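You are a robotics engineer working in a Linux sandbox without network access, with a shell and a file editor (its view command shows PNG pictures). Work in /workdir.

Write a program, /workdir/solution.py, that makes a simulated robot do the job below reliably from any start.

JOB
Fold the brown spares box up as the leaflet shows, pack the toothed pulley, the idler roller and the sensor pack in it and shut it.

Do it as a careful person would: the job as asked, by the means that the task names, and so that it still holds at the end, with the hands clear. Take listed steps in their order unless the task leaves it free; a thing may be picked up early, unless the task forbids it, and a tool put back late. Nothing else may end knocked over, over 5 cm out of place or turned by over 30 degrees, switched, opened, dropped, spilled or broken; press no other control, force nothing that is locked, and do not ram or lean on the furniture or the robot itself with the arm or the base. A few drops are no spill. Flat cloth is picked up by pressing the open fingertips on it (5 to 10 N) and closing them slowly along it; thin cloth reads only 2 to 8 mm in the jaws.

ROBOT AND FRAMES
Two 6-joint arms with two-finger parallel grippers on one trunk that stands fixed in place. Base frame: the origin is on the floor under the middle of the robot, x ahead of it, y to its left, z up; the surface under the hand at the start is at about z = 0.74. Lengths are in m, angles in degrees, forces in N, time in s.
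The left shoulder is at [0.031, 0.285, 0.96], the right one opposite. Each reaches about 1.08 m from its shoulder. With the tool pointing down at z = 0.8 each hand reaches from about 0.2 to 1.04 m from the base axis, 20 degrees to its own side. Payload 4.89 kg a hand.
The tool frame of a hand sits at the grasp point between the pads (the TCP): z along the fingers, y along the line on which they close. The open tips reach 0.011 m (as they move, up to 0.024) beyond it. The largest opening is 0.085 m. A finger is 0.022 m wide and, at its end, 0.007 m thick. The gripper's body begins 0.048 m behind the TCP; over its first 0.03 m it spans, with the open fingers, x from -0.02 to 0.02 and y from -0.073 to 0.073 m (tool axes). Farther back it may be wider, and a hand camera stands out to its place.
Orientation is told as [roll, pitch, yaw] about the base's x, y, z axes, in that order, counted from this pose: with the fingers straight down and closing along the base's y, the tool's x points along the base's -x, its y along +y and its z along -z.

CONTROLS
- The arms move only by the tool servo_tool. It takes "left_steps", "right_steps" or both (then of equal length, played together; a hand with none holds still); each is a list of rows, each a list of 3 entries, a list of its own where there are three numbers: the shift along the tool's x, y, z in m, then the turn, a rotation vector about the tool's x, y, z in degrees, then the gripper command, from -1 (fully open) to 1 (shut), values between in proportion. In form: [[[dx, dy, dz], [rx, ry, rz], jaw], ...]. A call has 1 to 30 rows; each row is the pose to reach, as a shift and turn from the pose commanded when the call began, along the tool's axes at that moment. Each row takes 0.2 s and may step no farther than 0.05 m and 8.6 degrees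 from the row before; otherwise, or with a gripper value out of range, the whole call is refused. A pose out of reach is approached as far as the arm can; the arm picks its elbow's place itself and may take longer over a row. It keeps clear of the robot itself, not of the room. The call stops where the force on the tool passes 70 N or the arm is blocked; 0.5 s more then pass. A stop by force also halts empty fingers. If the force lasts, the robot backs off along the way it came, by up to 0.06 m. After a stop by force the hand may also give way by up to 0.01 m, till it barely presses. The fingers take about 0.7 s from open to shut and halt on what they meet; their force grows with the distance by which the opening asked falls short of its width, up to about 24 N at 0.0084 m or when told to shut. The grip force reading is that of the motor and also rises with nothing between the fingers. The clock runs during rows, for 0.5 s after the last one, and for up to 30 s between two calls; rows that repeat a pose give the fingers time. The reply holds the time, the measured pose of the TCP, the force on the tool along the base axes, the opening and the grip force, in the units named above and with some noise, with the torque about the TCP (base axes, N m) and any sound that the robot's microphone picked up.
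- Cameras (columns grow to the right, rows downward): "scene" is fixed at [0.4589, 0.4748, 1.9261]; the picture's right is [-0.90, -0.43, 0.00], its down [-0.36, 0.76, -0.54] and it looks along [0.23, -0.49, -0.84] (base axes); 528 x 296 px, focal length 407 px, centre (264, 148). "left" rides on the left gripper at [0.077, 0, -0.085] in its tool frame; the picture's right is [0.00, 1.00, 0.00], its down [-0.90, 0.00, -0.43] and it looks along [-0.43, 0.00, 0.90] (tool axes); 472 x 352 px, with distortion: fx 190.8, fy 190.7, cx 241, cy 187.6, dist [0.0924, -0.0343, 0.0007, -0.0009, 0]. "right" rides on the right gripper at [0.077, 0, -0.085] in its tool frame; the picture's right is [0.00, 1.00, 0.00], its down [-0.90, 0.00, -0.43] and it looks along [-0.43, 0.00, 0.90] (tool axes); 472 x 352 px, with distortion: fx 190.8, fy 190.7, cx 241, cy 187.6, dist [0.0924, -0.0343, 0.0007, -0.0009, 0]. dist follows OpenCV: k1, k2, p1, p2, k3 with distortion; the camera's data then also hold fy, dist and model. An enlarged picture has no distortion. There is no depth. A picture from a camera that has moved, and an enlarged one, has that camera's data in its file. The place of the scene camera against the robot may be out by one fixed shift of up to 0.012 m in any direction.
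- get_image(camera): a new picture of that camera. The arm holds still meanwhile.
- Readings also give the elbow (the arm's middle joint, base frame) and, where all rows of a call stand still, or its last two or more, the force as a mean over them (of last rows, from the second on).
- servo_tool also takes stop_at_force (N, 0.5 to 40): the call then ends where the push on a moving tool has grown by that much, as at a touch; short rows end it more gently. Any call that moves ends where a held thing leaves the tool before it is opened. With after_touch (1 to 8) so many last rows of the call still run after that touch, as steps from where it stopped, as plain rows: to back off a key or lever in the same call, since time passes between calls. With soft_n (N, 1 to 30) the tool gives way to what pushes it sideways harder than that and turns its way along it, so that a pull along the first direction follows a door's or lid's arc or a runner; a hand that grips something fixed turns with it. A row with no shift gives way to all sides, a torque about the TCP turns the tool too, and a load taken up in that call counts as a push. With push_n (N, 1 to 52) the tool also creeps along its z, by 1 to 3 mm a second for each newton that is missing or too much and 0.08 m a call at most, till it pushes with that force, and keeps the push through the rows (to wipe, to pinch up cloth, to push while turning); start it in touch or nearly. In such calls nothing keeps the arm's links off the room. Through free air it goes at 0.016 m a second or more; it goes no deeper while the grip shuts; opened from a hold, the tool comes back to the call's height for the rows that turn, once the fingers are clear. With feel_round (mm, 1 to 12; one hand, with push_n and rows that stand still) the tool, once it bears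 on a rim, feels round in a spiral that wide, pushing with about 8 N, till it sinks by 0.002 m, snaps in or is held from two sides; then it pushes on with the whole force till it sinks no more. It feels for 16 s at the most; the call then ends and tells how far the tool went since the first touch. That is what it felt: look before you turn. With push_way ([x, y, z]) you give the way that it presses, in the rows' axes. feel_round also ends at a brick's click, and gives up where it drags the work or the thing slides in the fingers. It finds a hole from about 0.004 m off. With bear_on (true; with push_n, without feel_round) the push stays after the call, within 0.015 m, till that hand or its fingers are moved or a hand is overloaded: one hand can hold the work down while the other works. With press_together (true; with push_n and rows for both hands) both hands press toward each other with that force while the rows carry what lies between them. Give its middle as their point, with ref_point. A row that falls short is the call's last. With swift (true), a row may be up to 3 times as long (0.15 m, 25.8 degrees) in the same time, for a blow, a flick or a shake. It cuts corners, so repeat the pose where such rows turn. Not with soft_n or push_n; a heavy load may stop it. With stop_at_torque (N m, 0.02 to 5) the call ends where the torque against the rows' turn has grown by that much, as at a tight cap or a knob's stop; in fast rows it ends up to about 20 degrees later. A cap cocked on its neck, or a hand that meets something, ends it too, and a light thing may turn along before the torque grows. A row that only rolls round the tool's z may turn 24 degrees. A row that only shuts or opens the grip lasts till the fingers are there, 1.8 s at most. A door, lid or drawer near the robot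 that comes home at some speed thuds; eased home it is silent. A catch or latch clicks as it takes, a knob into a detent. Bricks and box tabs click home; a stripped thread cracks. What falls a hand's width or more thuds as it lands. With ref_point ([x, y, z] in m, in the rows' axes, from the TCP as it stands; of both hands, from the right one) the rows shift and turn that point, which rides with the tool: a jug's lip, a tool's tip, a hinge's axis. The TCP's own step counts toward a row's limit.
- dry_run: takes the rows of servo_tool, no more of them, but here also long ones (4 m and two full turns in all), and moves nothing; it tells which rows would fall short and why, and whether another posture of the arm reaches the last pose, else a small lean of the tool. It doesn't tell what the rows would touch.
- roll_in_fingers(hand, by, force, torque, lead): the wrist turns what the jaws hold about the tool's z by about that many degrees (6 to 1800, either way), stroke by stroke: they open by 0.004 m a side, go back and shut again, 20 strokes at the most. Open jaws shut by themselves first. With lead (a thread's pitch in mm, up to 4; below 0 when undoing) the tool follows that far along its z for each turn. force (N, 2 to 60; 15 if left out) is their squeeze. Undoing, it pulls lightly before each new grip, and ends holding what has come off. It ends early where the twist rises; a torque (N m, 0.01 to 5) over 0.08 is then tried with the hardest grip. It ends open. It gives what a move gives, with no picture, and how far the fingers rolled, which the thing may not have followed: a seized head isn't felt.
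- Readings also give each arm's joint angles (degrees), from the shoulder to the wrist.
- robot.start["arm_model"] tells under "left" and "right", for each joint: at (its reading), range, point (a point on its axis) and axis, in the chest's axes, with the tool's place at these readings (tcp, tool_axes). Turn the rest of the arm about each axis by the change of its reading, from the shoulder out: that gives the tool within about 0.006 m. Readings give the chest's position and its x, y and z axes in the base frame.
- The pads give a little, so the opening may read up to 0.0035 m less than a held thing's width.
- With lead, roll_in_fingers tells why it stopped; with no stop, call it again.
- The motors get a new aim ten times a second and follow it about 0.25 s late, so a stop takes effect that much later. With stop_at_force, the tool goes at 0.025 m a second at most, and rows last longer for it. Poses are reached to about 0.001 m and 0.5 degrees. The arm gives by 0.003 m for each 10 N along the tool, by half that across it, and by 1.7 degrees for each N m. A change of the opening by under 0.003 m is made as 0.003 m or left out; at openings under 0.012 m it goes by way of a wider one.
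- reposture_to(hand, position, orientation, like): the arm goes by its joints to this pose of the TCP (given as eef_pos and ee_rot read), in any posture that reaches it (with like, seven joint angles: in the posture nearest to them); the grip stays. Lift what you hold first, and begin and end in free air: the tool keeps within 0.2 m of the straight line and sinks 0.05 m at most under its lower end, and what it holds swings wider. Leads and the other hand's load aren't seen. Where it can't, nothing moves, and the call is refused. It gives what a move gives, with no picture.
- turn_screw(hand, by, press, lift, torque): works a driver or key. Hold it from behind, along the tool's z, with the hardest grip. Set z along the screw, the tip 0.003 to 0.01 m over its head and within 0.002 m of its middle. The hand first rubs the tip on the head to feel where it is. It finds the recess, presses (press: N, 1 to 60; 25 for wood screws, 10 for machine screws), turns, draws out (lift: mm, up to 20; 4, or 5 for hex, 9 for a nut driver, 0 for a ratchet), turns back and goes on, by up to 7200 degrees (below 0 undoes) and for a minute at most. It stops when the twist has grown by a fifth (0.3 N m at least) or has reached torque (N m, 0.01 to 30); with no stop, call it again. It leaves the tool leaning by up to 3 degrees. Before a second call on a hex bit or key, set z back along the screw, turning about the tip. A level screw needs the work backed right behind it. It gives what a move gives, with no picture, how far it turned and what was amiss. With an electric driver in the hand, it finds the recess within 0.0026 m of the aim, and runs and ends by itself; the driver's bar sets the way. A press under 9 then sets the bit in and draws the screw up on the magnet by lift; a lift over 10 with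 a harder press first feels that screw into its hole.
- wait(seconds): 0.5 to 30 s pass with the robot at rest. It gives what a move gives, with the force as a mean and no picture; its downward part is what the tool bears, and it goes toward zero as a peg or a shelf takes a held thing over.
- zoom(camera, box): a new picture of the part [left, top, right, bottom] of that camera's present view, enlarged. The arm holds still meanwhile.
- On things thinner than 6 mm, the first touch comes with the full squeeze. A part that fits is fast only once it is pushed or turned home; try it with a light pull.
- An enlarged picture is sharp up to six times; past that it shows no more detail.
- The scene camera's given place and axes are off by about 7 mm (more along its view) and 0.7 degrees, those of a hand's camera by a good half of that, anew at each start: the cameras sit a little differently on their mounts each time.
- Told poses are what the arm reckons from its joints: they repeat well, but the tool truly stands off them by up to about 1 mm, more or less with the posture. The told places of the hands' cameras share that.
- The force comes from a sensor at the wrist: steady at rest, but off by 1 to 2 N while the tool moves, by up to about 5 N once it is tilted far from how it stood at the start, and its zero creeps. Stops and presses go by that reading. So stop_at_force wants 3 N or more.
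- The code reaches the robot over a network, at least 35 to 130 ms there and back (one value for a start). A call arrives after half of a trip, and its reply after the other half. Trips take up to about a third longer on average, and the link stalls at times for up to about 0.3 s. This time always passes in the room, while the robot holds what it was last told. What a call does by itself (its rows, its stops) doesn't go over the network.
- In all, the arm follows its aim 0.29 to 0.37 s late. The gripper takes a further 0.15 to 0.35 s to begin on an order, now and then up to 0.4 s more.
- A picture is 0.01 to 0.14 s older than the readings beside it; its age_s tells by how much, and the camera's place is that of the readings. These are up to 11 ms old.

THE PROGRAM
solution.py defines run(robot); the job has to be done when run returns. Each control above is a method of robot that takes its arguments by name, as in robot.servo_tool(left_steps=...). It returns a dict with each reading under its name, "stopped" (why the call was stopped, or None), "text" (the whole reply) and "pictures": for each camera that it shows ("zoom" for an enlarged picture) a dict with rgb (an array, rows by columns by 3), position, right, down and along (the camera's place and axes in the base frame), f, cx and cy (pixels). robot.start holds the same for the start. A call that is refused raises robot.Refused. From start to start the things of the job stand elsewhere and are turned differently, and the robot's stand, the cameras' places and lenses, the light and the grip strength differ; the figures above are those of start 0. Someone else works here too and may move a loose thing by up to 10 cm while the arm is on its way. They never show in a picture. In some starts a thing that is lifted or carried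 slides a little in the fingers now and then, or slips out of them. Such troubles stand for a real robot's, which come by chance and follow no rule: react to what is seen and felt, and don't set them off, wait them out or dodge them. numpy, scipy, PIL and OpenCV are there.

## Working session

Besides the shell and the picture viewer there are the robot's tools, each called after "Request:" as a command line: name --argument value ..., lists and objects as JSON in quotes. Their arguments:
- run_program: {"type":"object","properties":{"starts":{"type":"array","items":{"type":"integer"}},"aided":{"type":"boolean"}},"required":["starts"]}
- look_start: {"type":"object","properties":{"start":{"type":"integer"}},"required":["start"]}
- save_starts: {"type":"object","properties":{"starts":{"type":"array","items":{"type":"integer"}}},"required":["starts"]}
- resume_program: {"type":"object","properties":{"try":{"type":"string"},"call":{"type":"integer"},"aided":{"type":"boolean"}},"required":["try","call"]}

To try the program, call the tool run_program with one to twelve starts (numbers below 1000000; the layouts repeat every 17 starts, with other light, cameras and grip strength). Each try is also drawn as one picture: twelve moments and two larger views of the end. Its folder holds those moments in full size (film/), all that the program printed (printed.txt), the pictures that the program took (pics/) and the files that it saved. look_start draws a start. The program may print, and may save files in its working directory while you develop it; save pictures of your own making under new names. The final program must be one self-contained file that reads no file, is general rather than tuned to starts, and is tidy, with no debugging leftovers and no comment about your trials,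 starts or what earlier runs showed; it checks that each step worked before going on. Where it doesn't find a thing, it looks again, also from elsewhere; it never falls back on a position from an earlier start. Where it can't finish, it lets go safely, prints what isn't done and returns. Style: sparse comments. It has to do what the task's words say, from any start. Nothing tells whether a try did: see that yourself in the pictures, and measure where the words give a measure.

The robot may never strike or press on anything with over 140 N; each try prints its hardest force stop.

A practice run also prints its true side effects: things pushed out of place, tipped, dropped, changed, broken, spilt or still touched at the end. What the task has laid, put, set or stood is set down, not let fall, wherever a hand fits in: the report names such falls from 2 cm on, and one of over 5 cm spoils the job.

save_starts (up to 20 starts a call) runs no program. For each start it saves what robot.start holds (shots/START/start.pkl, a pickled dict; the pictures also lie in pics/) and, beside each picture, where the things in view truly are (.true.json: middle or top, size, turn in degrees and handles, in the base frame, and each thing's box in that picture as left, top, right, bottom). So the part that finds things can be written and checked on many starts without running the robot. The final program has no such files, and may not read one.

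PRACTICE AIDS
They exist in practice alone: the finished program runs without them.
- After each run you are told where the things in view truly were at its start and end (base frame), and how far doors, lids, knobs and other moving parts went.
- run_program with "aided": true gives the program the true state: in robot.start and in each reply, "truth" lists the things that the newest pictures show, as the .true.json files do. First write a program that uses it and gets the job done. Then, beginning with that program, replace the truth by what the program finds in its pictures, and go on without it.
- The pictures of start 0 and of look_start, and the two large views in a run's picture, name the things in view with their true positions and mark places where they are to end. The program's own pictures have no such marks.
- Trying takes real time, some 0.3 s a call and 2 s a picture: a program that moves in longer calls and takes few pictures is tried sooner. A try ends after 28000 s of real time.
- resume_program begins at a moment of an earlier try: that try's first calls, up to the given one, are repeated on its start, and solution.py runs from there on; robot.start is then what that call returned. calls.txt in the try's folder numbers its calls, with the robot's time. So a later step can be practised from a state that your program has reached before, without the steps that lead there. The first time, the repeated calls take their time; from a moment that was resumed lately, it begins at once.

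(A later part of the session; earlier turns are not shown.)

Request:
run_program --starts '[425001,442003,459005,476009,493011,510002,527004,544006,561008,578010,595014,612015]'

```text
start 425001: the program ran to its end; ended at 1091 s after 636 calls; force stops 0; side effects: none; picture: runs/074_start425001/film.png
truly, at the start (base frame, m): brown spares box middle [0.782, -0.113, 0.741], turned -160.0 degrees; toothed pulley middle [0.779, 0.28, 0.75], turned -109.0 degrees; brown spares box inside top [0.783, -0.115, 0.743], turned -160.0 degrees; idler roller middle [0.74, 0.136, 0.75], turned -16.0 degrees; sensor pack middle [0.861, 0.224, 0.75], turned -174.0 degrees; brown spares box right side middle [0.671, -0.154, 0.741], turned to 0.0 degrees (shut 90.0, open 0.0); brown spares box inner wall middle [0.722, 0.048, 0.741], turned to -0.0 degrees (shut 90.0, open 0.0); brown spares box right front ear middle [0.632, -0.049, 0.741], turned to -0.0 degrees (shut 90.0, open 0.0); brown spares box right back ear middle [0.71, -0.26, 0.741], turned to 0.0 degrees (shut 90.0, open 0.0); brown spares box wall top middle [0.732, 0.021, 0.741], turned to -0.0 degrees (shut 90.0, open 0.0); brown spares box front wall middle [0.743, -0.007, 0.741], turned to -0.0 degrees (shut 90.0, open 0.0); brown spares box right lid wing middle [0.759, -0.361, 0.741], turned to 0.0 degrees (shut 90.0, open 0.0); brown spares box back wall middle [0.821, -0.22, 0.741], turned to -0.0 degrees (shut 90.0, open 0.0); brown spares box left front ear middle [0.854, 0.033, 0.741], turned to -0.0 degrees (shut 90.0, open 0.0)
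truly, at the end (base frame, m): brown spares box middle [0.7, -0.096, 0.741], turned -179.0 degrees; toothed pulley middle [0.659, -0.088, 0.753], turned -108.0 degrees; brown spares box inside top [0.7, -0.098, 0.743], turned -179.0 degrees; idler roller middle [0.745, -0.087, 0.753], turned -15.0 degrees; sensor pack middle [0.702, -0.14, 0.753], turned -179.0 degrees; brown spares box wall top middle [0.698, -0.013, 0.794], turned to 93.3 degrees (shut 90.0, open 0.0); brown spares box front wall middle [0.698, -0.01, 0.768], turned to 89.5 degrees (shut 90.0, open 0.0); brown spares box lid flap middle [0.699, -0.021, 0.773], turned to 87.6 degrees (shut 90.0, open 0.0); brown spares box back wall middle [0.701, -0.184, 0.768], turned to 87.6 degrees (shut 90.0, open 0.0)
truly, parts that move: brown spares box right side turns from 90 (shut) to 0 (open) degrees: 0 at the start, 0 to 150.9 on the way, 89.6 at the end; brown spares box inner wall turns from 90 (shut) to 0 (open) degrees: -0 at the start, -0 to 108.7 on the way, 85.9 at the end; brown spares box right front ear turns from 90 (shut) to 0 (open) degrees: -0 at the start, -44.8 to 156.3 on the way, 89.6 at the end; brown spares box right back ear turns from 90 (shut) to 0 (open) degrees: 0 at the start, -44.7 to 153.7 on the way, 89.5 at the end; brown spares box wall top turns from 90 (shut) to 0 (open) degrees: -0 at the start, -0.3 to 97 on the way, 93.3 at the end; brown spares box front wall turns from 90 (shut) to 0 (open) degrees: -0 at the start, -0.1 to 90.5 on the way, 89.5 at the end; brown spares box right lid wing turns from 90 (shut) to 0 (open) degrees: 0 at the start, 0 to 162.7 on the way, 95.5 at the end; brown spares box back wall turns from 90 (shut) to 0 (open) degrees: -0 at the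 start, -0.2 to 90.5 on the way, 87.6 at the end

start 442003: the program ran to its end; ended at 1048 s after 596 calls; force stops 0; side effects: none; picture: runs/074_start442003/film.png
truly, at the start (base frame, m): brown spares box middle [0.65, -0.151, 0.741], turned -169.0 degrees; toothed pulley middle [0.625, 0.118, 0.75], turned -167.0 degrees; brown spares box inside top [0.65, -0.153, 0.743], turned -169.0 degrees; idler roller middle [0.855, 0.053, 0.75], turned 4.0 degrees; sensor pack middle [0.659, 0.209, 0.75], turned -80.0 degrees; brown spares box right side middle [0.534, -0.173, 0.741], turned to 0.0 degrees (shut 90.0, open 0.0); brown spares box right back ear middle [0.555, -0.284, 0.741], turned to 0.0 degrees (shut 90.0, open 0.0); brown spares box right front ear middle [0.513, -0.062, 0.741], turned to -0.0 degrees (shut 90.0, open 0.0); brown spares box back wall middle [0.671, -0.262, 0.741], turned to -0.0 degrees (shut 90.0, open 0.0); brown spares box front wall middle [0.629, -0.04, 0.741], turned to -0.0 degrees (shut 90.0, open 0.0); brown spares box wall top middle [0.623, -0.01, 0.741], turned to -0.0 degrees (shut 90.0, open 0.0); brown spares box inner wall middle [0.617, 0.018, 0.741], turned to -0.0 degrees (shut 90.0, open 0.0); brown spares box right lid wing middle [0.586, -0.392, 0.741], turned to 0.0 degrees (shut 90.0, open 0.0); brown spares box left side middle [0.766, -0.129, 0.741], turned to 0.0 degrees (shut 90.0, open 0.0); brown spares box lid middle [0.691, -0.368, 0.741], turned to 0.0 degrees (shut 90.0, open 0.0); brown spares box left back ear middle [0.787, -0.24, 0.741], turned to 0.0 degrees (shut 90.0, open 0.0)
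truly, at the end (base frame, m): brown spares box middle [0.555, -0.146, 0.741], turned -179.0 degrees; toothed pulley middle [0.512, -0.136, 0.753], turned -167.0 degrees; brown spares box inside top [0.555, -0.148, 0.743], turned -179.0 degrees; idler roller middle [0.602, -0.135, 0.753], turned 5.0 degrees; sensor pack middle [0.557, -0.188, 0.753], turned 1.0 degrees; brown spares box back wall middle [0.556, -0.234, 0.768], turned to 87.6 degrees (shut 90.0, open 0.0); brown spares box right back ear middle [0.493, -0.23, 0.768], turned to 89.5 degrees (shut 90.0, open 0.0); brown spares box left back ear middle [0.618, -0.229, 0.768], turned to 89.5 degrees (shut 90.0, open 0.0); brown spares box wall top middle [0.554, -0.063, 0.794], turned to 93.7 degrees (shut 90.0, open 0.0); brown spares box front wall middle [0.553, -0.059, 0.768], turned to 89.5 degrees (shut 90.0, open 0.0)
truly, parts that move: brown spares box right side turns from 90 (shut) to 0 (open) degrees: 0 at the start, 0 to 152.5 on the way, 89.7 at the end; brown spares box right back ear turns from 90 (shut) to 0 (open) degrees: 0 at the start, -50.6 to 155.1 on the way, 89.5 at the end; brown spares box right front ear turns from 90 (shut) to 0 (open) degrees: -0 at the start, -50.6 to 157.9 on the way, 89.6 at the end; brown spares box back wall turns from 90 (shut) to 0 (open) degrees: -0 at the start, -0.2 to 90.5 on the way, 87.6 at the end; brown spares box front wall turns from 90 (shut) to 0 (open) degrees: -0 at the start, -0.1 to 90.5 on the way, 89.5 at the end; brown spares box wall top turns from 90 (shut) to 0 (open) degrees: -0 at the start, -0.3 to 98.2 on the way, 93.7 at the end; brown spares box inner wall turns from 90 (shut) to 0 (open) degrees: -0 at the start, -0 to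 109.3 on the way, 85.5 at the end; brown spares box right lid wing turns from 90 (shut) to 0 (open) degrees: 0 at the start, 0 to 163.9 on the way, 96.2 at the end

start 459005: the program ran to its end; ended at 1092 s after 626 calls; force stops 0; side effects: none; picture: runs/074_start459005/film.png
truly, at the start (base frame, m): brown spares box middle [0.552, -0.082, 0.741], turned 169.0 degrees; toothed pulley middle [0.521, 0.227, 0.75], turned -103.0 degrees; brown spares box inside top [0.552, -0.084, 0.743], turned 169.0 degrees; idler roller middle [0.607, 0.191, 0.75], turned 157.0 degrees; sensor pack middle [0.714, 0.12, 0.75], turned 50.0 degrees; brown spares box inner wall middle [0.586, 0.087, 0.741], turned to -0.0 degrees (shut 90.0, open 0.0); brown spares box back wall middle [0.53, -0.193, 0.741], turned to -0.0 degrees (shut 90.0, open 0.0); brown spares box wall top middle [0.58, 0.058, 0.741], turned to -0.0 degrees (shut 90.0, open 0.0); brown spares box right front ear middle [0.458, 0.051, 0.741], turned to -0.0 degrees (shut 90.0, open 0.0); brown spares box front wall middle [0.574, 0.029, 0.741], turned to -0.0 degrees (shut 90.0, open 0.0); brown spares box right back ear middle [0.414, -0.17, 0.741], turned to 0.0 degrees (shut 90.0, open 0.0); brown spares box left back ear middle [0.646, -0.216, 0.741], turned to 0.0 degrees (shut 90.0, open 0.0); brown spares box lid middle [0.509, -0.299, 0.741], turned to 0.0 degrees (shut 90.0, open 0.0); brown spares box right side middle [0.436, -0.059, 0.741], turned to 0.0 degrees (shut 90.0, open 0.0); brown spares box left side middle [0.668, -0.105, 0.741], turned to 0.0 degrees (shut 90.0, open 0.0); brown spares box right lid wing middle [0.403, -0.282, 0.741], turned to 0.0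 degrees (shut 90.0, open 0.0)
truly, at the end (base frame, m): brown spares box middle [0.504, -0.14, 0.741], turned 179.0 degrees; toothed pulley middle [0.463, -0.131, 0.753], turned -105.0 degrees; brown spares box inside top [0.504, -0.141, 0.743], turned 179.0 degrees; idler roller middle [0.549, -0.131, 0.753], turned 158.0 degrees; sensor pack middle [0.502, -0.183, 0.753], turned -1.0 degrees; brown spares box back wall middle [0.502, -0.228, 0.768], turned to 87.5 degrees (shut 90.0, open 0.0); brown spares box wall top middle [0.505, -0.056, 0.794], turned to 93.4 degrees (shut 90.0, open 0.0); brown spares box right back ear middle [0.44, -0.222, 0.768], turned to 89.5 degrees (shut 90.0, open 0.0); brown spares box left back ear middle [0.565, -0.224, 0.768], turned to 89.5 degrees (shut 90.0, open 0.0); brown spares box front wall middle [0.505, -0.053, 0.768], turned to 89.5 degrees (shut 90.0, open 0.0)
truly, parts that move: brown spares box inner wall turns from 90 (shut) to 0 (open) degrees: -0 at the start, -0 to 108.6 on the way, 85.8 at the end; brown spares box back wall turns from 90 (shut) to 0 (open) degrees: -0 at the start, -0.2 to 90.5 on the way, 87.5 at the end; brown spares box wall top turns from 90 (shut) to 0 (open) degrees: -0 at the start, -0.3 to 97.5 on the way, 93.4 at the end; brown spares box right front ear turns from 90 (shut) to 0 (open) degrees: -0 at the start, -52.5 to 158.9 on the way, 89.6 at the end; brown spares box front wall turns from 90 (shut) to 0 (open) degrees: -0 at the start, -0.1 to 90.5 on the way, 89.5 at the end; brown spares box right back ear turns from 90 (shut) to 0 (open) degrees: 0 at the start, -52.5 to 156.2 on the way, 89.5 at the end; brown spares box left back ear turns from 90 (shut) to 0 (open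) degrees: 0 at the start, -29.7 to 153.3 on the way, 89.5 at the end; brown spares box lid turns from 90 (shut) to 0 (open) degrees: 0 at the start, -0.4 to 91.2 on the way, 91.2 at the end

start 476009: the program ran to its end; ended at 1176 s after 663 calls; force stops 0; side effects: none; picture: runs/074_start476009/film.png
truly, at the start (base frame, m): brown spares box middle [0.77, -0.209, 0.742], turned 154.0 degrees; toothed pulley middle [0.692, 0.091, 0.75], turned -140.0 degrees; brown spares box inside top [0.769, -0.211, 0.743], turned 154.0 degrees; idler roller middle [0.723, 0.255, 0.75], turned -139.0 degrees; sensor pack middle [0.806, 0.235, 0.75], turned -31.0 degrees; brown spares box back wall middle [0.72, -0.311, 0.741], turned to 0.0 degrees (shut 90.0, open 0.0); brown spares box lid middle [0.673, -0.408, 0.741], turned to 0.0 degrees (shut 90.0, open 0.0); brown spares box right lid wing middle [0.575, -0.364, 0.741], turned to 0.0 degrees (shut 90.0, open 0.0); brown spares box right back ear middle [0.615, -0.259, 0.741], turned to 0.0 degrees (shut 90.0, open 0.0); brown spares box left lid wing middle [0.768, -0.458, 0.742], turned to 0.0 degrees (shut 90.0, open 0.0); brown spares box left back ear middle [0.827, -0.362, 0.741], turned to 0.0 degrees (shut 90.0, open 0.0); brown spares box lid flap middle [0.628, -0.501, 0.741], turned to -0.0 degrees (shut 90.0, open 0.0); brown spares box right side middle [0.664, -0.158, 0.742], turned to -0.0 degrees (shut 90.0, open 0.0); brown spares box left side middle [0.876, -0.261, 0.742], turned to 0.0 degrees (shut 90.0, open 0.0); brown spares box front wall middle [0.819, -0.107, 0.742], turned to -0.0 degrees (shut 90.0, open 0.0); brown spares box right front ear middle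 [0.713, -0.056, 0.742], turned to -0.0 degrees (shut 90.0, open 0.0)
truly, at the end (base frame, m): brown spares box middle [0.65, -0.143, 0.741], turned 179.0 degrees; toothed pulley middle [0.607, -0.133, 0.753], turned -140.0 degrees; brown spares box inside top [0.65, -0.145, 0.743], turned 179.0 degrees; idler roller middle [0.695, -0.134, 0.753], turned -138.0 degrees; sensor pack middle [0.646, -0.185, 0.753], turned -1.0 degrees; brown spares box back wall middle [0.649, -0.231, 0.768], turned to 87.6 degrees (shut 90.0, open 0.0); brown spares box right back ear middle [0.587, -0.226, 0.768], turned to 89.5 degrees (shut 90.0, open 0.0); brown spares box left back ear middle [0.712, -0.227, 0.768], turned to 89.5 degrees (shut 90.0, open 0.0); brown spares box wall top middle [0.652, -0.06, 0.794], turned to 93.8 degrees (shut 90.0, open 0.0); brown spares box front wall middle [0.652, -0.056, 0.768], turned to 89.5 degrees (shut 90.0, open 0.0); brown spares box lid flap middle [0.651, -0.068, 0.774], turned to 87.9 degrees (shut 90.0, open 0.0)
truly, parts that move: brown spares box back wall turns from 90 (shut) to 0 (open) degrees: 0 at the start, -0.2 to 90.5 on the way, 87.6 at the end; brown spares box lid turns from 90 (shut) to 0 (open) degrees: 0 at the start, -0.5 to 91.7 on the way, 91.7 at the end; brown spares box right lid wing turns from 90 (shut) to 0 (open) degrees: 0 at the start, 0 to 163.7 on the way, 96.3 at the end; brown spares box right back ear turns from 90 (shut) to 0 (open) degrees: 0 at the start, -50.7 to 156.7 on the way, 89.5 at the end; brown spares box left lid wing turns from 90 (shut) to 0 (open) degrees: 0 at the start, 0 to 162 on the way, 95.3 at the end; brown spares box left back ear turns from 90 (shut) to 0 (open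) degrees: 0 at the start, -29.4 to 155.1 on the way, 89.5 at the end; brown spares box lid flap turns from 90 (shut) to 0 (open) degrees: -0 at the start, -0.1 to 111.7 on the way, 87.9 at the end; brown spares box right side turns from 90 (shut) to 0 (open) degrees: -0 at the start, -0 to 152.5 on the way, 89.7 at the end

start 493011: the program ran to its end; ended at 1111 s after 643 calls; force stops 0; side effects: none; picture: runs/074_start493011/film.png
truly, at the start (base frame, m): brown spares box middle [0.687, -0.152, 0.741], turned 172.0 degrees; toothed pulley middle [0.709, 0.114, 0.75], turned 118.0 degrees; brown spares box inside top [0.687, -0.154, 0.743], turned 172.0 degrees; idler roller middle [0.616, 0.167, 0.75], turned 99.0 degrees; sensor pack middle [0.84, 0.108, 0.75], turned -174.0 degrees; brown spares box right back ear middle [0.555, -0.247, 0.741], turned to 0.0 degrees (shut 90.0, open 0.0); brown spares box back wall middle [0.672, -0.264, 0.741], turned to -0.0 degrees (shut 90.0, open 0.0); brown spares box right side middle [0.57, -0.136, 0.741], turned to 0.0 degrees (shut 90.0, open 0.0); brown spares box right lid wing middle [0.55, -0.36, 0.741], turned to 0.0 degrees (shut 90.0, open 0.0); brown spares box lid middle [0.657, -0.371, 0.741], turned to 0.0 degrees (shut 90.0, open 0.0); brown spares box left back ear middle [0.789, -0.28, 0.741], turned to 0.0 degrees (shut 90.0, open 0.0); brown spares box left lid wing middle [0.763, -0.39, 0.741], turned to 0.0 degrees (shut 90.0, open 0.0); brown spares box right front ear middle [0.586, -0.024, 0.741], turned to -0.0 degrees (shut 90.0, open 0.0); brown spares box left side middle [0.804, -0.169, 0.741], turned to 0.0 degrees (shut 90.0, open 0.0); brown spares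 box lid flap middle [0.642, -0.474, 0.741], turned to 0.0 degrees (shut 90.0, open 0.0); brown spares box front wall middle [0.703, -0.04, 0.741], turned to -0.0 degrees (shut 90.0, open 0.0)
truly, at the end (base frame, m): brown spares box middle [0.612, -0.144, 0.741], turned 179.0 degrees; toothed pulley middle [0.57, -0.133, 0.753], turned 118.0 degrees; brown spares box inside top [0.612, -0.146, 0.743], turned 179.0 degrees; idler roller middle [0.657, -0.134, 0.753], turned 100.0 degrees; sensor pack middle [0.613, -0.186, 0.753], turned 179.0 degrees; brown spares box back wall middle [0.61, -0.232, 0.768], turned to 87.6 degrees (shut 90.0, open 0.0); brown spares box right back ear middle [0.548, -0.227, 0.768], turned to 89.5 degrees (shut 90.0, open 0.0); brown spares box left back ear middle [0.673, -0.229, 0.768], turned to 89.5 degrees (shut 90.0, open 0.0); brown spares box wall top middle [0.613, -0.061, 0.794], turned to 93.3 degrees (shut 90.0, open 0.0); brown spares box front wall middle [0.613, -0.057, 0.768], turned to 89.5 degrees (shut 90.0, open 0.0)
truly, parts that move: brown spares box right back ear turns from 90 (shut) to 0 (open) degrees: 0 at the start, -51.7 to 154 on the way, 89.5 at the end; brown spares box back wall turns from 90 (shut) to 0 (open) degrees: -0 at the start, -0.2 to 90.5 on the way, 87.6 at the end; brown spares box right side turns from 90 (shut) to 0 (open) degrees: 0 at the start, 0 to 152.8 on the way, 89.9 at the end; brown spares box right lid wing turns from 90 (shut) to 0 (open) degrees: 0 at the start, 0 to 162.4 on the way, 95.3 at the end; brown spares box lid turns from 90 (shut) to 0 (open) degrees: 0 at the start, -1 to 91.4 on the way, 91.4 at the end; brown spares box left back ear turns from 90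 (shut) to 0 (open) degrees: 0 at the start, -27.9 to 154.5 on the way, 89.5 at the end; brown spares box left lid wing turns from 90 (shut) to 0 (open) degrees: 0 at the start, 0 to 161.2 on the way, 94.5 at the end; brown spares box right front ear turns from 90 (shut) to 0 (open) degrees: -0 at the start, -51.7 to 157.9 on the way, 89.6 at the end

start 510002: the program ran to its end; ended at 1135 s after 637 calls; force stops 0; side effects: none; picture: runs/074_start510002/film.png
truly, at the start (base frame, m): brown spares box middle [0.596, -0.085, 0.741], turned 166.0 degrees; toothed pulley middle [0.705, 0.247, 0.75], turned 14.0 degrees; brown spares box inside top [0.595, -0.087, 0.743], turned 166.0 degrees; idler roller middle [0.585, 0.245, 0.75], turned 175.0 degrees; sensor pack middle [0.844, 0.145, 0.75], turned 96.0 degrees; brown spares box back wall middle [0.568, -0.195, 0.741], turned to -0.0 degrees (shut 90.0, open 0.0); brown spares box right back ear middle [0.454, -0.166, 0.741], turned to 0.0 degrees (shut 90.0, open 0.0); brown spares box right side middle [0.481, -0.056, 0.741], turned to -0.0 degrees (shut 90.0, open 0.0); brown spares box left back ear middle [0.683, -0.223, 0.741], turned to 0.0 degrees (shut 90.0, open 0.0); brown spares box left side middle [0.711, -0.114, 0.741], turned to 0.0 degrees (shut 90.0, open 0.0); brown spares box lid middle [0.542, -0.3, 0.741], turned to 0.0 degrees (shut 90.0, open 0.0); brown spares box front wall middle [0.623, 0.025, 0.741], turned to -0.0 degrees (shut 90.0, open 0.0); brown spares box right lid wing middle [0.437, -0.277, 0.741], turned to 0.0 degrees (shut 90.0, open 0.0); brown spares box inner wall middle [0.637, 0.082, 0.741], turned to -0.0 degrees (shut 90.0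, open 0.0); brown spares box right front ear middle [0.508, 0.053, 0.741], turned to -0.0 degrees (shut 90.0, open 0.0); brown spares box wall top middle [0.63, 0.054, 0.741], turned to -0.0 degrees (shut 90.0, open 0.0)
truly, at the end (base frame, m): brown spares box middle [0.554, -0.144, 0.741], turned 179.0 degrees; toothed pulley middle [0.51, -0.133, 0.753], turned 20.0 degrees; brown spares box inside top [0.554, -0.145, 0.743], turned 179.0 degrees; idler roller middle [0.599, -0.134, 0.753], turned -173.0 degrees; sensor pack middle [0.552, -0.185, 0.753], turned 180.0 degrees; brown spares box back wall middle [0.552, -0.231, 0.768], turned to 87.6 degrees (shut 90.0, open 0.0); brown spares box right back ear middle [0.49, -0.226, 0.768], turned to 89.5 degrees (shut 90.0, open 0.0); brown spares box left back ear middle [0.615, -0.228, 0.768], turned to 89.5 degrees (shut 90.0, open 0.0); brown spares box wall top middle [0.555, -0.06, 0.794], turned to 93.5 degrees (shut 90.0, open 0.0); brown spares box front wall middle [0.555, -0.057, 0.768], turned to 89.5 degrees (shut 90.0, open 0.0)
truly, parts that move: brown spares box back wall turns from 90 (shut) to 0 (open) degrees: -0 at the start, -0.2 to 90.5 on the way, 87.6 at the end; brown spares box right back ear turns from 90 (shut) to 0 (open) degrees: 0 at the start, -47.9 to 153.5 on the way, 89.5 at the end; brown spares box right side turns from 90 (shut) to 0 (open) degrees: -0 at the start, -0 to 151.7 on the way, 89.6 at the end; brown spares box left back ear turns from 90 (shut) to 0 (open) degrees: 0 at the start, -33 to 153.2 on the way, 89.5 at the end; brown spares box left side turns from 90 (shut) to 0 (open) degrees: 0 at the start, 0 to 148.1 on the way, 89.6 at the end; brown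 spares box lid turns from 90 (shut) to 0 (open) degrees: 0 at the start, -0.5 to 92.2 on the way, 92.2 at the end; brown spares box front wall turns from 90 (shut) to 0 (open) degrees: -0 at the start, -0.1 to 90.5 on the way, 89.5 at the end; brown spares box right lid wing turns from 90 (shut) to 0 (open) degrees: 0 at the start, 0 to 162.8 on the way, 95.6 at the end

start 527004: the program ran to its end; ended at 1020 s after 576 calls; force stops 0; side effects: none; picture: runs/074_start527004/film.png
truly, at the start (base frame, m): brown spares box middle [0.568, -0.119, 0.741], turned 177.0 degrees; toothed pulley middle [0.621, 0.197, 0.75], turned 137.0 degrees; brown spares box inside top [0.567, -0.121, 0.743], turned 177.0 degrees; idler roller middle [0.721, 0.259, 0.75], turned -81.0 degrees; sensor pack middle [0.526, 0.259, 0.75], turned 82.0 degrees; brown spares box left back ear middle [0.68, -0.238, 0.741], turned to 0.0 degrees (shut 90.0, open 0.0); brown spares box back wall middle [0.562, -0.232, 0.741], turned to -0.0 degrees (shut 90.0, open 0.0); brown spares box left side middle [0.686, -0.125, 0.741], turned to 0.0 degrees (shut 90.0, open 0.0); brown spares box left lid wing middle [0.664, -0.349, 0.741], turned to 0.0 degrees (shut 90.0, open 0.0); brown spares box lid middle [0.556, -0.34, 0.741], turned to 0.0 degrees (shut 90.0, open 0.0); brown spares box right back ear middle [0.444, -0.226, 0.741], turned to 0.0 degrees (shut 90.0, open 0.0); brown spares box left front ear middle [0.691, -0.013, 0.741], turned to -0.0 degrees (shut 90.0, open 0.0); brown spares box front wall middle [0.573, -0.006, 0.741], turned to -0.0 degrees (shut 90.0, open 0.0); brown spares box right side middle [0.45, -0.113, 0.741], turned to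 -0.0 degrees (shut 90.0, open 0.0); brown spares box right lid wing middle [0.449, -0.338, 0.741], turned to 0.0 degrees (shut 90.0, open 0.0); leaflet middle [0.936, -0.085, 0.873], turned -95.0 degrees
truly, at the end (base frame, m): brown spares box middle [0.554, -0.14, 0.741], turned 180.0 degrees; toothed pulley middle [0.51, -0.131, 0.753], turned 135.0 degrees; brown spares box inside top [0.554, -0.142, 0.743], turned 180.0 degrees; idler roller middle [0.599, -0.131, 0.753], turned -81.0 degrees; sensor pack middle [0.553, -0.183, 0.753], turned 0.0 degrees; brown spares box back wall middle [0.553, -0.228, 0.768], turned to 87.6 degrees (shut 90.0, open 0.0); brown spares box right back ear middle [0.491, -0.224, 0.768], turned to 89.5 degrees (shut 90.0, open 0.0); brown spares box wall top middle [0.554, -0.057, 0.794], turned to 93.8 degrees (shut 90.0, open 0.0); brown spares box left back ear middle [0.616, -0.224, 0.768], turned to 89.5 degrees (shut 90.0, open 0.0); brown spares box front wall middle [0.554, -0.053, 0.768], turned to 89.5 degrees (shut 90.0, open 0.0); brown spares box inner wall middle [0.554, -0.061, 0.768], turned to 85.4 degrees (shut 90.0, open 0.0); brown spares box lid flap middle [0.554, -0.065, 0.774], turned to 87.9 degrees (shut 90.0, open 0.0)
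truly, parts that move: brown spares box left back ear turns from 90 (shut) to 0 (open) degrees: 0 at the start, -37.9 to 155.6 on the way, 89.5 at the end; brown spares box back wall turns from 90 (shut) to 0 (open) degrees: -0 at the start, -0.2 to 90.5 on the way, 87.6 at the end; brown spares box left side turns from 90 (shut) to 0 (open) degrees: 0 at the start, 0 to 149.3 on the way, 89.7 at the end; brown spares box left lid wing turns from 90 (shut) to 0 (open) degrees: 0 at the start, 0 to 162.1 on the way, 95.5 at the end; brown spares box lid turns from 90 (shut) to 0 (open) degrees: 0 at the start, -0.4 to 91.8 on the way, 91.8 at the end; brown spares box right back ear turns from 90 (shut) to 0 (open) degrees: 0 at the start, -44.4 to 157.4 on the way, 89.5 at the end; brown spares box left front ear turns from 90 (shut) to 0 (open) degrees: -0 at the start, -37.9 to 157.4 on the way, 89.6 at the end; brown spares box front wall turns from 90 (shut) to 0 (open) degrees: -0 at the start, -0.1 to 90.5 on the way, 89.5 at the end

start 544006: the program ran to its end; ended at 1210 s after 666 calls; force stops 0; side effects: none; picture: runs/074_start544006/film.png
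truly, at the start (base frame, m): brown spares box middle [0.742, -0.192, 0.741], turned 161.0 degrees; toothed pulley middle [0.813, 0.15, 0.75], turned 76.0 degrees; brown spares box inside top [0.742, -0.193, 0.743], turned 161.0 degrees; idler roller middle [0.636, 0.096, 0.75], turned -26.0 degrees; sensor pack middle [0.882, 0.056, 0.75], turned -110.0 degrees; brown spares box lid middle [0.67, -0.401, 0.741], turned to 0.0 degrees (shut 90.0, open 0.0); brown spares box back wall middle [0.705, -0.299, 0.741], turned to -0.0 degrees (shut 90.0, open 0.0); brown spares box right lid wing middle [0.567, -0.369, 0.741], turned to 0.0 degrees (shut 90.0, open 0.0); brown spares box right back ear middle [0.594, -0.26, 0.741], turned to 0.0 degrees (shut 90.0, open 0.0); brown spares box right front ear middle [0.667, -0.047, 0.741], turned to -0.0 degrees (shut 90.0, open 0.0); brown spares box lid flap middle [0.636, -0.499, 0.741], turned to 0.0 degrees (shut 90.0, open 0.0); brown spares box left lid wing middle [0.77, -0.439, 0.741], turned to 0.0 degrees (shut 90.0, open 0.0); brown spares box left back ear middle [0.817, -0.337, 0.741], turned to 0.0 degrees (shut 90.0, open 0.0); brown spares box right side middle [0.63, -0.153, 0.741], turned to 0.0 degrees (shut 90.0, open 0.0); brown spares box left side middle [0.854, -0.23, 0.741], turned to 0.0 degrees (shut 90.0, open 0.0); brown spares box inner wall middle [0.798, -0.029, 0.741], turned to -0.0 degrees (shut 90.0, open 0.0)
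truly, at the end (base frame, m): brown spares box middle [0.654, -0.144, 0.741], turned 179.0 degrees; toothed pulley middle [0.614, -0.134, 0.753], turned 75.0 degrees; brown spares box inside top [0.654, -0.146, 0.743], turned 179.0 degrees; idler roller middle [0.699, -0.134, 0.753], turned -27.0 degrees; sensor pack middle [0.654, -0.186, 0.753], turned 179.0 degrees; brown spares box back wall middle [0.653, -0.232, 0.768], turned to 87.6 degrees (shut 90.0, open 0.0); brown spares box right back ear middle [0.591, -0.227, 0.768], turned to 89.5 degrees (shut 90.0, open 0.0); brown spares box left back ear middle [0.715, -0.229, 0.768], turned to 89.5 degrees (shut 90.0, open 0.0); brown spares box wall top middle [0.655, -0.061, 0.794], turned to 93.6 degrees (shut 90.0, open 0.0); brown spares box front wall middle [0.655, -0.058, 0.768], turned to 89.5 degrees (shut 90.0, open 0.0); brown spares box inner wall middle [0.655, -0.065, 0.768], turned to 85.6 degrees (shut 90.0, open 0.0)
truly, parts that move: brown spares box lid turns from 90 (shut) to 0 (open) degrees: 0 at the start, -1 to 92.4 on the way, 92.4 at the end; brown spares box back wall turns from 90 (shut) to 0 (open) degrees: -0 at the start, -0.2 to 90.5 on the way, 87.6 at the end; brown spares box right lid wing turns from 90 (shut) to 0 (open) degrees: 0 at the start, 0 to 164.9 on the way, 96.8 at the end; brown spares box right back ear turns from 90 (shut) to 0 (open) degrees: 0 at the start, -54.8 to 155.5 on the way, 89.5 at the end; brown spares box right front ear turns from 90 (shut) to 0 (open) degrees: -0 at the start, -54.9 to 156.9 on the way, 89.6 at the end; brown spares box lid flap turns from 90 (shut) to 0 (open) degrees: 0 at the start, -0.1 to 110.8 on the way, 87.4 at the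 end; brown spares box left lid wing turns from 90 (shut) to 0 (open) degrees: 0 at the start, 0 to 160.5 on the way, 94.2 at the end; brown spares box left back ear turns from 90 (shut) to 0 (open) degrees: 0 at the start, -27.9 to 155 on the way, 89.5 at the end

start 561008: the program ran to its end; ended at 1082 s after 637 calls; force stops 0; side effects: none; picture: runs/074_start561008/film.png
truly, at the start (base frame, m): brown spares box middle [0.766, -0.095, 0.741], turned 172.0 degrees; toothed pulley middle [0.721, 0.228, 0.75], turned -111.0 degrees; brown spares box inside top [0.766, -0.097, 0.743], turned 172.0 degrees; idler roller middle [1.003, 0.289, 0.75], turned 66.0 degrees; sensor pack middle [0.89, 0.188, 0.75], turned 37.0 degrees; brown spares box right back ear middle [0.634, -0.191, 0.741], turned to 0.0 degrees (shut 90.0, open 0.0); brown spares box right side middle [0.649, -0.079, 0.741], turned to 0.0 degrees (shut 90.0, open 0.0); brown spares box right lid wing middle [0.629, -0.303, 0.741], turned to 0.0 degrees (shut 90.0, open 0.0); brown spares box back wall middle [0.751, -0.207, 0.741], turned to -0.0 degrees (shut 90.0, open 0.0); brown spares box right front ear middle [0.665, 0.032, 0.741], turned to -0.0 degrees (shut 90.0, open 0.0); brown spares box lid middle [0.736, -0.314, 0.741], turned to 0.0 degrees (shut 90.0, open 0.0); brown spares box inner wall middle [0.79, 0.076, 0.741], turned to -0.0 degrees (shut 90.0, open 0.0); brown spares box front wall middle [0.782, 0.017, 0.741], turned to -0.0 degrees (shut 90.0, open 0.0); brown spares box lid flap middle [0.722, -0.417, 0.741], turned to 0.0 degrees (shut 90.0, open 0.0); brown spares box wall top middle [0.786, 0.047, 0.741], turned to -0.0 degrees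 (shut 90.0, open 0.0)
truly, at the end (base frame, m): brown spares box middle [0.706, -0.081, 0.741], turned 179.0 degrees; toothed pulley middle [0.662, -0.071, 0.753], turned -111.0 degrees; brown spares box inside top [0.706, -0.083, 0.743], turned 179.0 degrees; idler roller middle [0.754, -0.072, 0.753], turned 67.0 degrees; sensor pack middle [0.705, -0.123, 0.753], turned -1.0 degrees; brown spares box wall top middle [0.707, 0.002, 0.794], turned to 93.8 degrees (shut 90.0, open 0.0); brown spares box front wall middle [0.708, 0.006, 0.768], turned to 89.5 degrees (shut 90.0, open 0.0); brown spares box lid middle [0.706, -0.089, 0.796], turned to 91.2 degrees (shut 90.0, open 0.0)
truly, parts that move: brown spares box right back ear turns from 90 (shut) to 0 (open) degrees: 0 at the start, -52 to 154.5 on the way, 89.5 at the end; brown spares box right side turns from 90 (shut) to 0 (open) degrees: 0 at the start, 0 to 152.9 on the way, 89.8 at the end; brown spares box right lid wing turns from 90 (shut) to 0 (open) degrees: 0 at the start, 0 to 164 on the way, 96.3 at the end; brown spares box back wall turns from 90 (shut) to 0 (open) degrees: -0 at the start, -0.2 to 90.5 on the way, 87.5 at the end; brown spares box right front ear turns from 90 (shut) to 0 (open) degrees: -0 at the start, -52 to 159.3 on the way, 89.6 at the end; brown spares box lid turns from 90 (shut) to 0 (open) degrees: 0 at the start, -0.4 to 91.2 on the way, 91.2 at the end; brown spares box inner wall turns from 90 (shut) to 0 (open) degrees: -0 at the start, -0 to 110.4 on the way, 85.5 at the end; brown spares box front wall turns from 90 (shut) to 0 (open) degrees: -0 at the start, -0.1 to 90.5 on the way, 89.5 at the end

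start 578010: the program ran to its end; ended at 1220 s after 703 calls; force stops 0; side effects: none; picture: runs/074_start578010/film.png
truly, at the start (base frame, m): brown spares box middle [0.709, -0.284, 0.741], turned -176.0 degrees; toothed pulley middle [0.567, 0.047, 0.75], turned -75.0 degrees; brown spares box inside top [0.71, -0.286, 0.743], turned -176.0 degrees; idler roller middle [0.689, 0.114, 0.75], turned 174.0 degrees; sensor pack middle [0.828, 0.018, 0.75], turned -1.0 degrees; brown spares box right back ear middle [0.6, -0.405, 0.741], turned to 0.0 degrees (shut 90.0, open 0.0); brown spares box right side middle [0.592, -0.292, 0.741], turned to 0.0 degrees (shut 90.0, open 0.0); brown spares box right lid wing middle [0.618, -0.516, 0.741], turned to 0.0 degrees (shut 90.0, open 0.0); brown spares box back wall middle [0.717, -0.397, 0.741], turned to -0.0 degrees (shut 90.0, open 0.0); brown spares box lid middle [0.725, -0.505, 0.741], turned to 0.0 degrees (shut 90.0, open 0.0); brown spares box right front ear middle [0.584, -0.18, 0.741], turned to -0.0 degrees (shut 90.0, open 0.0); brown spares box lid flap middle [0.732, -0.608, 0.741], turned to 0.0 degrees (shut 90.0, open 0.0); brown spares box front wall middle [0.702, -0.171, 0.741], turned to -0.0 degrees (shut 90.0, open 0.0); brown spares box left back ear middle [0.835, -0.388, 0.741], turned to 0.0 degrees (shut 90.0, open 0.0); brown spares box left lid wing middle [0.833, -0.501, 0.741], turned to 0.0 degrees (shut 90.0, open 0.0); brown spares box inner wall middle [0.697, -0.112, 0.741], turned to -0.0 degrees (shut 90.0, open 0.0)
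truly, at the end (base frame, m): brown spares box middle [0.6, -0.142, 0.741], turned -180.0 degrees; brown spares box back wall middle [0.6, -0.23, 0.768], turned to 87.6 degrees (shut 90.0, open 0.0); brown spares box wall top middle [0.599, -0.059, 0.794], turned to 93.8 degrees (shut 90.0, open 0.0); brown spares box front wall middle [0.599, -0.055, 0.768], turned to 89.5 degrees (shut 90.0, open 0.0); brown spares box inner wall middle [0.599, -0.062, 0.768], turned to 85.4 degrees (shut 90.0, open 0.0); brown spares box lid flap middle [0.599, -0.067, 0.774], turned to 87.7 degrees (shut 90.0, open 0.0)
truly, parts that move: brown spares box right back ear turns from 90 (shut) to 0 (open) degrees: 0 at the start, -46.1 to 156.4 on the way, 89.5 at the end; brown spares box right side turns from 90 (shut) to 0 (open) degrees: 0 at the start, 0 to 151.3 on the way, 89.7 at the end; brown spares box right lid wing turns from 90 (shut) to 0 (open) degrees: 0 at the start, 0 to 162.3 on the way, 95.4 at the end; brown spares box back wall turns from 90 (shut) to 0 (open) degrees: -0 at the start, -0.2 to 90.5 on the way, 87.6 at the end; brown spares box lid turns from 90 (shut) to 0 (open) degrees: 0 at the start, -0.4 to 92 on the way, 92 at the end; brown spares box right front ear turns from 90 (shut) to 0 (open) degrees: -0 at the start, -46.1 to 157.6 on the way, 89.6 at the end; brown spares box lid flap turns from 90 (shut) to 0 (open) degrees: 0 at the start, 0 to 111.7 on the way, 87.7 at the end; brown spares box front wall turns from 90 (shut) to 0 (open) degrees: -0 at the start, -0.1 to 90.5 on the way, 89.5 at the end

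start 595014: the program ran to its end; ended at 1070 s after 620 calls; force stops 0; side effects: none; picture: runs/074_start595014/film.png
truly, at the start (base frame, m): brown spares box middle [0.718, -0.161, 0.741], turned -172.0 degrees; toothed pulley middle [0.792, 0.236, 0.75], turned 114.0 degrees; brown spares box inside top [0.718, -0.163, 0.743], turned -172.0 degrees; idler roller middle [0.792, 0.08, 0.75], turned 80.0 degrees; sensor pack middle [0.978, 0.2, 0.75], turned 24.0 degrees; brown spares box back wall middle [0.733, -0.273, 0.741], turned to -0.0 degrees (shut 90.0, open 0.0); brown spares box lid middle [0.747, -0.38, 0.741], turned to 0.0 degrees (shut 90.0, open 0.0); brown spares box right back ear middle [0.616, -0.288, 0.741], turned to 0.0 degrees (shut 90.0, open 0.0); brown spares box right lid wing middle [0.641, -0.398, 0.741], turned to 0.0 degrees (shut 90.0, open 0.0); brown spares box left back ear middle [0.85, -0.257, 0.741], turned to 0.0 degrees (shut 90.0, open 0.0); brown spares box left lid wing middle [0.855, -0.369, 0.741], turned to 0.0 degrees (shut 90.0, open 0.0); brown spares box lid flap middle [0.761, -0.483, 0.741], turned to 0.0 degrees (shut 90.0, open 0.0); brown spares box right side middle [0.601, -0.177, 0.741], turned to 0.0 degrees (shut 90.0, open 0.0); brown spares box left side middle [0.835, -0.145, 0.741], turned to 0.0 degrees (shut 90.0, open 0.0); brown spares box inner wall middle [0.695, 0.01, 0.741], turned to -0.0 degrees (shut 90.0, open 0.0); brown spares box front wall middle [0.703, -0.049, 0.741], turned to -0.0 degrees (shut 90.0, open 0.0)
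truly, at the end (base frame, m): brown spares box middle [0.658, -0.149, 0.741], turned -179.0 degrees; toothed pulley middle [0.616, -0.141, 0.753], turned 114.0 degrees; brown spares box inside top [0.658, -0.151, 0.743], turned -179.0 degrees; idler roller middle [0.702, -0.138, 0.753], turned 79.0 degrees; sensor pack middle [0.659, -0.191, 0.753], turned 1.0 degrees; brown spares box back wall middle [0.659, -0.237, 0.768], turned to 87.6 degrees (shut 90.0, open 0.0); brown spares box right back ear middle [0.597, -0.234, 0.768], turned to 89.5 degrees (shut 90.0, open 0.0); brown spares box left back ear middle [0.722, -0.232, 0.768], turned to 89.5 degrees (shut 90.0, open 0.0); brown spares box wall top middle [0.656, -0.066, 0.794], turned to 93.7 degrees (shut 90.0, open 0.0); brown spares box front wall middle [0.656, -0.063, 0.768], turned to 89.5 degrees (shut 90.0, open 0.0); brown spares box inner wall middle [0.656, -0.07, 0.768], turned to 85.5 degrees (shut 90.0, open 0.0)
truly, parts that move: brown spares box back wall turns from 90 (shut) to 0 (open) degrees: -0 at the start, -0.2 to 90.5 on the way, 87.6 at the end; brown spares box lid turns from 90 (shut) to 0 (open) degrees: 0 at the start, -0.4 to 91.7 on the way, 91.7 at the end; brown spares box right back ear turns from 90 (shut) to 0 (open) degrees: 0 at the start, -42.2 to 157.2 on the way, 89.5 at the end; brown spares box right lid wing turns from 90 (shut) to 0 (open) degrees: 0 at the start, 0 to 160.8 on the way, 94.7 at the end; brown spares box left back ear turns from 90 (shut) to 0 (open) degrees: 0 at the start, -38.9 to 153.1 on the way, 89.5 at the end; brown spares box left lid wing turns from 90 (shut) to 0 (open) degrees: 0 at the start, 0 to 163.4 on the way, 96 at the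 end; brown spares box lid flap turns from 90 (shut) to 0 (open) degrees: 0 at the start, 0 to 112.2 on the way, 88 at the end; brown spares box right side turns from 90 (shut) to 0 (open) degrees: 0 at the start, 0 to 150.3 on the way, 89.6 at the end

start 612015: the program ran to its end; ended at 1134 s after 629 calls; force stops 0; side effects: none; picture: runs/074_start612015/film.png
truly, at the start (base frame, m): brown spares box middle [0.74, -0.046, 0.741], turned -174.0 degrees; toothed pulley middle [0.667, 0.23, 0.75], turned -75.0 degrees; brown spares box inside top [0.74, -0.047, 0.743], turned -174.0 degrees; idler roller middle [0.576, 0.181, 0.75], turned -96.0 degrees; sensor pack middle [0.734, 0.313, 0.75], turned -44.0 degrees; brown spares box right side middle [0.623, -0.057, 0.741], turned to 0.0 degrees (shut 90.0, open 0.0); brown spares box right back ear middle [0.634, -0.169, 0.741], turned to 0.0 degrees (shut 90.0, open 0.0); brown spares box right front ear middle [0.612, 0.055, 0.741], turned to -0.0 degrees (shut 90.0, open 0.0); brown spares box back wall middle [0.751, -0.158, 0.741], turned to -0.0 degrees (shut 90.0, open 0.0); brown spares box front wall middle [0.729, 0.067, 0.741], turned to -0.0 degrees (shut 90.0, open 0.0); brown spares box right lid wing middle [0.655, -0.28, 0.741], turned to 0.0 degrees (shut 90.0, open 0.0); brown spares box wall top middle [0.726, 0.097, 0.741], turned to -0.0 degrees (shut 90.0, open 0.0); brown spares box inner wall middle [0.723, 0.126, 0.741], turned to -0.0 degrees (shut 90.0, open 0.0); brown spares box lid middle [0.762, -0.266, 0.741], turned to 0.0 degrees (shut 90.0, open 0.0); brown spares box left side middle [0.858, -0.034, 0.741], turned to 0.0 degrees (shut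 90.0, open 0.0); brown spares box left back ear middle [0.869, -0.146, 0.741], turned to 0.0 degrees (shut 90.0, open 0.0)
truly, at the end (base frame, m): brown spares box middle [0.556, -0.141, 0.741], turned -180.0 degrees; toothed pulley middle [0.515, -0.13, 0.753], turned -75.0 degrees; brown spares box inside top [0.556, -0.142, 0.743], turned -180.0 degrees; idler roller middle [0.602, -0.13, 0.753], turned -100.0 degrees; sensor pack middle [0.557, -0.183, 0.753], turned 0.0 degrees; brown spares box back wall middle [0.556, -0.228, 0.768], turned to 87.6 degrees (shut 90.0, open 0.0); brown spares box right back ear middle [0.493, -0.224, 0.768], turned to 89.5 degrees (shut 90.0, open 0.0); brown spares box wall top middle [0.556, -0.057, 0.794], turned to 93.8 degrees (shut 90.0, open 0.0); brown spares box left back ear middle [0.618, -0.224, 0.768], turned to 89.5 degrees (shut 90.0, open 0.0); brown spares box front wall middle [0.556, -0.054, 0.768], turned to 89.5 degrees (shut 90.0, open 0.0)
truly, parts that move: brown spares box right side turns from 90 (shut) to 0 (open) degrees: 0 at the start, 0 to 150.2 on the way, 89.6 at the end; brown spares box right back ear turns from 90 (shut) to 0 (open) degrees: 0 at the start, -41.8 to 156.5 on the way, 89.5 at the end; brown spares box right front ear turns from 90 (shut) to 0 (open) degrees: -0 at the start, -41.9 to 156.2 on the way, 89.6 at the end; brown spares box back wall turns from 90 (shut) to 0 (open) degrees: -0 at the start, -0.2 to 90.5 on the way, 87.6 at the end; brown spares box front wall turns from 90 (shut) to 0 (open) degrees: -0 at the start, -0.1 to 90.5 on the way, 89.5 at the end; brown spares box right lid wing turns from 90 (shut) to 0 (open) degrees: 0 at the start, 0 to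 162.7 on the way, 95.7 at the end; brown spares box wall top turns from 90 (shut) to 0 (open) degrees: -0 at the start, -0.3 to 97.6 on the way, 93.8 at the end; brown spares box inner wall turns from 90 (shut) to 0 (open) degrees: -0 at the start, -0 to 109.7 on the way, 85.5 at the end
```

```bash
cd /workdir && for d in runs/074_*; do echo "$d printed: $(wc -c < $d/printed.txt)"; done; ls runs/074_start578010; ls runs/074_start578010/pics | tail -60; ls runs/074_start578010/film
```

```text
runs/074_start425001 printed: 0
runs/074_start442003 printed: 0
runs/074_start459005 printed: 0
runs/074_start476009 printed: 0
runs/074_start493011 printed: 0
runs/074_start510002 printed: 0
runs/074_start527004 printed: 0
runs/074_start544006 printed: 0
runs/074_start561008 printed: 0
runs/074_start578010 printed: 0
runs/074_start595014 printed: 0
runs/074_start612015 printed: 0
calls.txt
film
film.png
pics
printed.txt
solution.py
496_right.json
496_right.png
501_right.json
501_right.png
513_right.json
513_right.png
528_right.json
528_right.png
538_right.json
538_right.png
544_right.json
544_right.png
555_right.json
555_right.png
571_right.json
571_right.png
580_right.json
580_right.png
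586_right.json
586_right.png
598_right.json
598_right.png
609_right.json
609_right.png
616_left.json
616_left.png
620_left.json
620_left.png
623_left.json
623_left.png
626_left.json
626_left.png
645_left.json
645_left.png
648_left.json
648_left.png
651_left.json
651_left.png
654_left.json
654_left.png
674_left.json
674_left.png
677_left.json
677_left.png
680_left.json
680_left.png
683_left.json
683_left.png
703_left.json
703_left.png
706_left.json
706_left.png
712_right.json
712_right.png
734_right.json
734_right.png
739_left.json
739_left.png
761_right.json
761_right.png
00_0s.png
01_39s.png
02_86s.png
03_123s.png
04_204s.png
05_287s.png
06_446s.png
07_617s.png
08_760s.png
09_891s.png
10_1098s.png
11_1220s.png
```

View /workdir/runs/074_start578010/film.png

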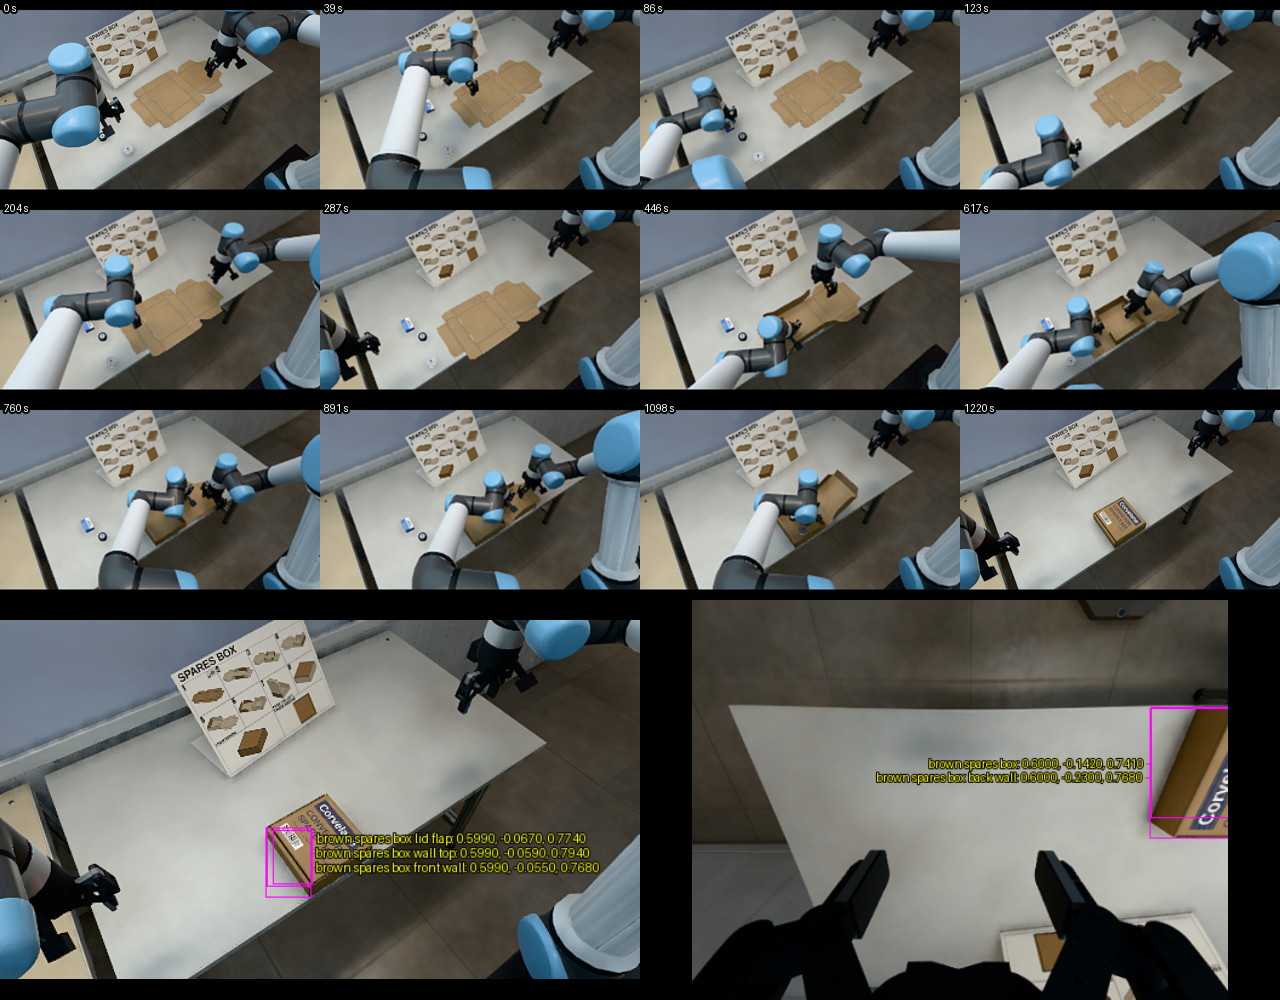

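```bash
cd /workdir && python3 -c "
from PIL import Image
d='runs/074_start578010/pics/'
ims=[Image.open(d+n+'.png').convert('RGB') for n in ('703_left','706_left','712_right','761_right')]
w,h=ims[0].size
o=Image.new('RGB',(2*w,2*h))
for i,m in enumerate(ims): o.paste(m.resize((w,h)),((i%2)*w,(i//2)*h))
o.save('/tmp/chk578010.png')
"; cmp solution.py runs/074_start578010/solution.py && echo same; grep -nE "open\(|\.pkl|truth|np\.load|imwrite|\.save\(" solution.py; grep -n "#" solution.py | head -40
```

```text
same
194:            # Card that springs from between the fingers ends a call without any harm.
209:            # The short way round could wind the wrist to its stop.
593:# Where the working hand's camera looks from (tip, yaw), and where and how the other hand holds the box.
807:            # The arm bends under its own push; take out the sideways load that this leaves.
1357:            # Once its crease has given, the lid no longer takes the back wall along.
```

View /tmp/chk578010.png

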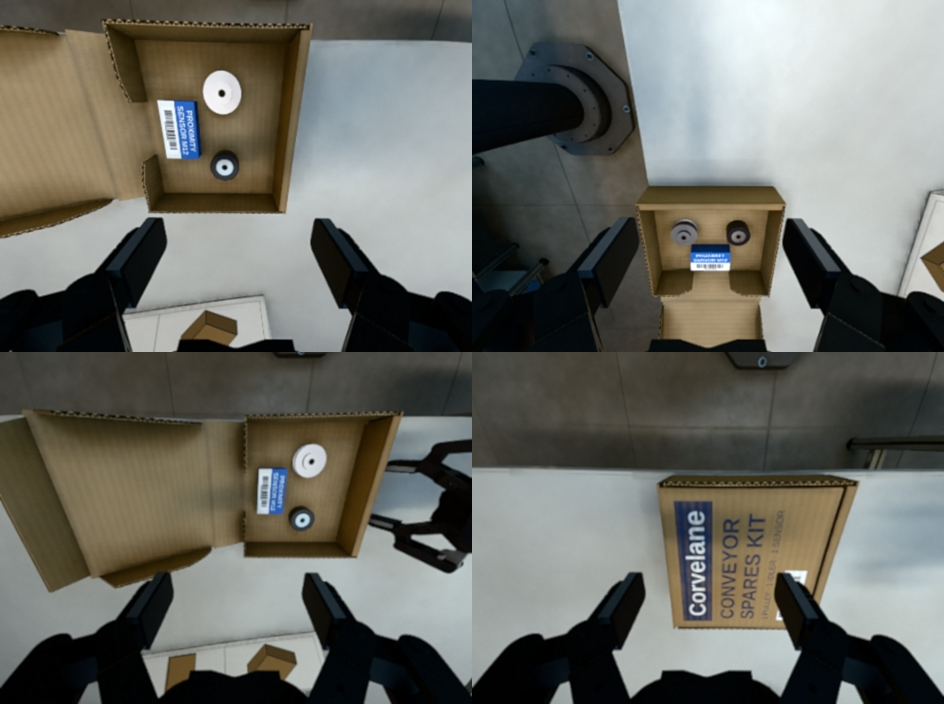

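```bash
cd /workdir && python3 -c "
from PIL import Image, ImageDraw
import glob
ds=sorted(glob.glob('runs/074_*'))
o=Image.new('RGB',(4*400,3*300))
for i,d in enumerate(ds):
    f=sorted(glob.glob(d+'/pics/*_right.png'))[-1]
    m=Image.open(f).convert('RGB').resize((400,300))
    ImageDraw.Draw(m).text((4,4),d[-6:],fill=(255,255,0))
    o.paste(m,((i%4)*400,(i//4)*300))
o.save('/tmp/ends074.png')
"
```

```text
(no output)
```

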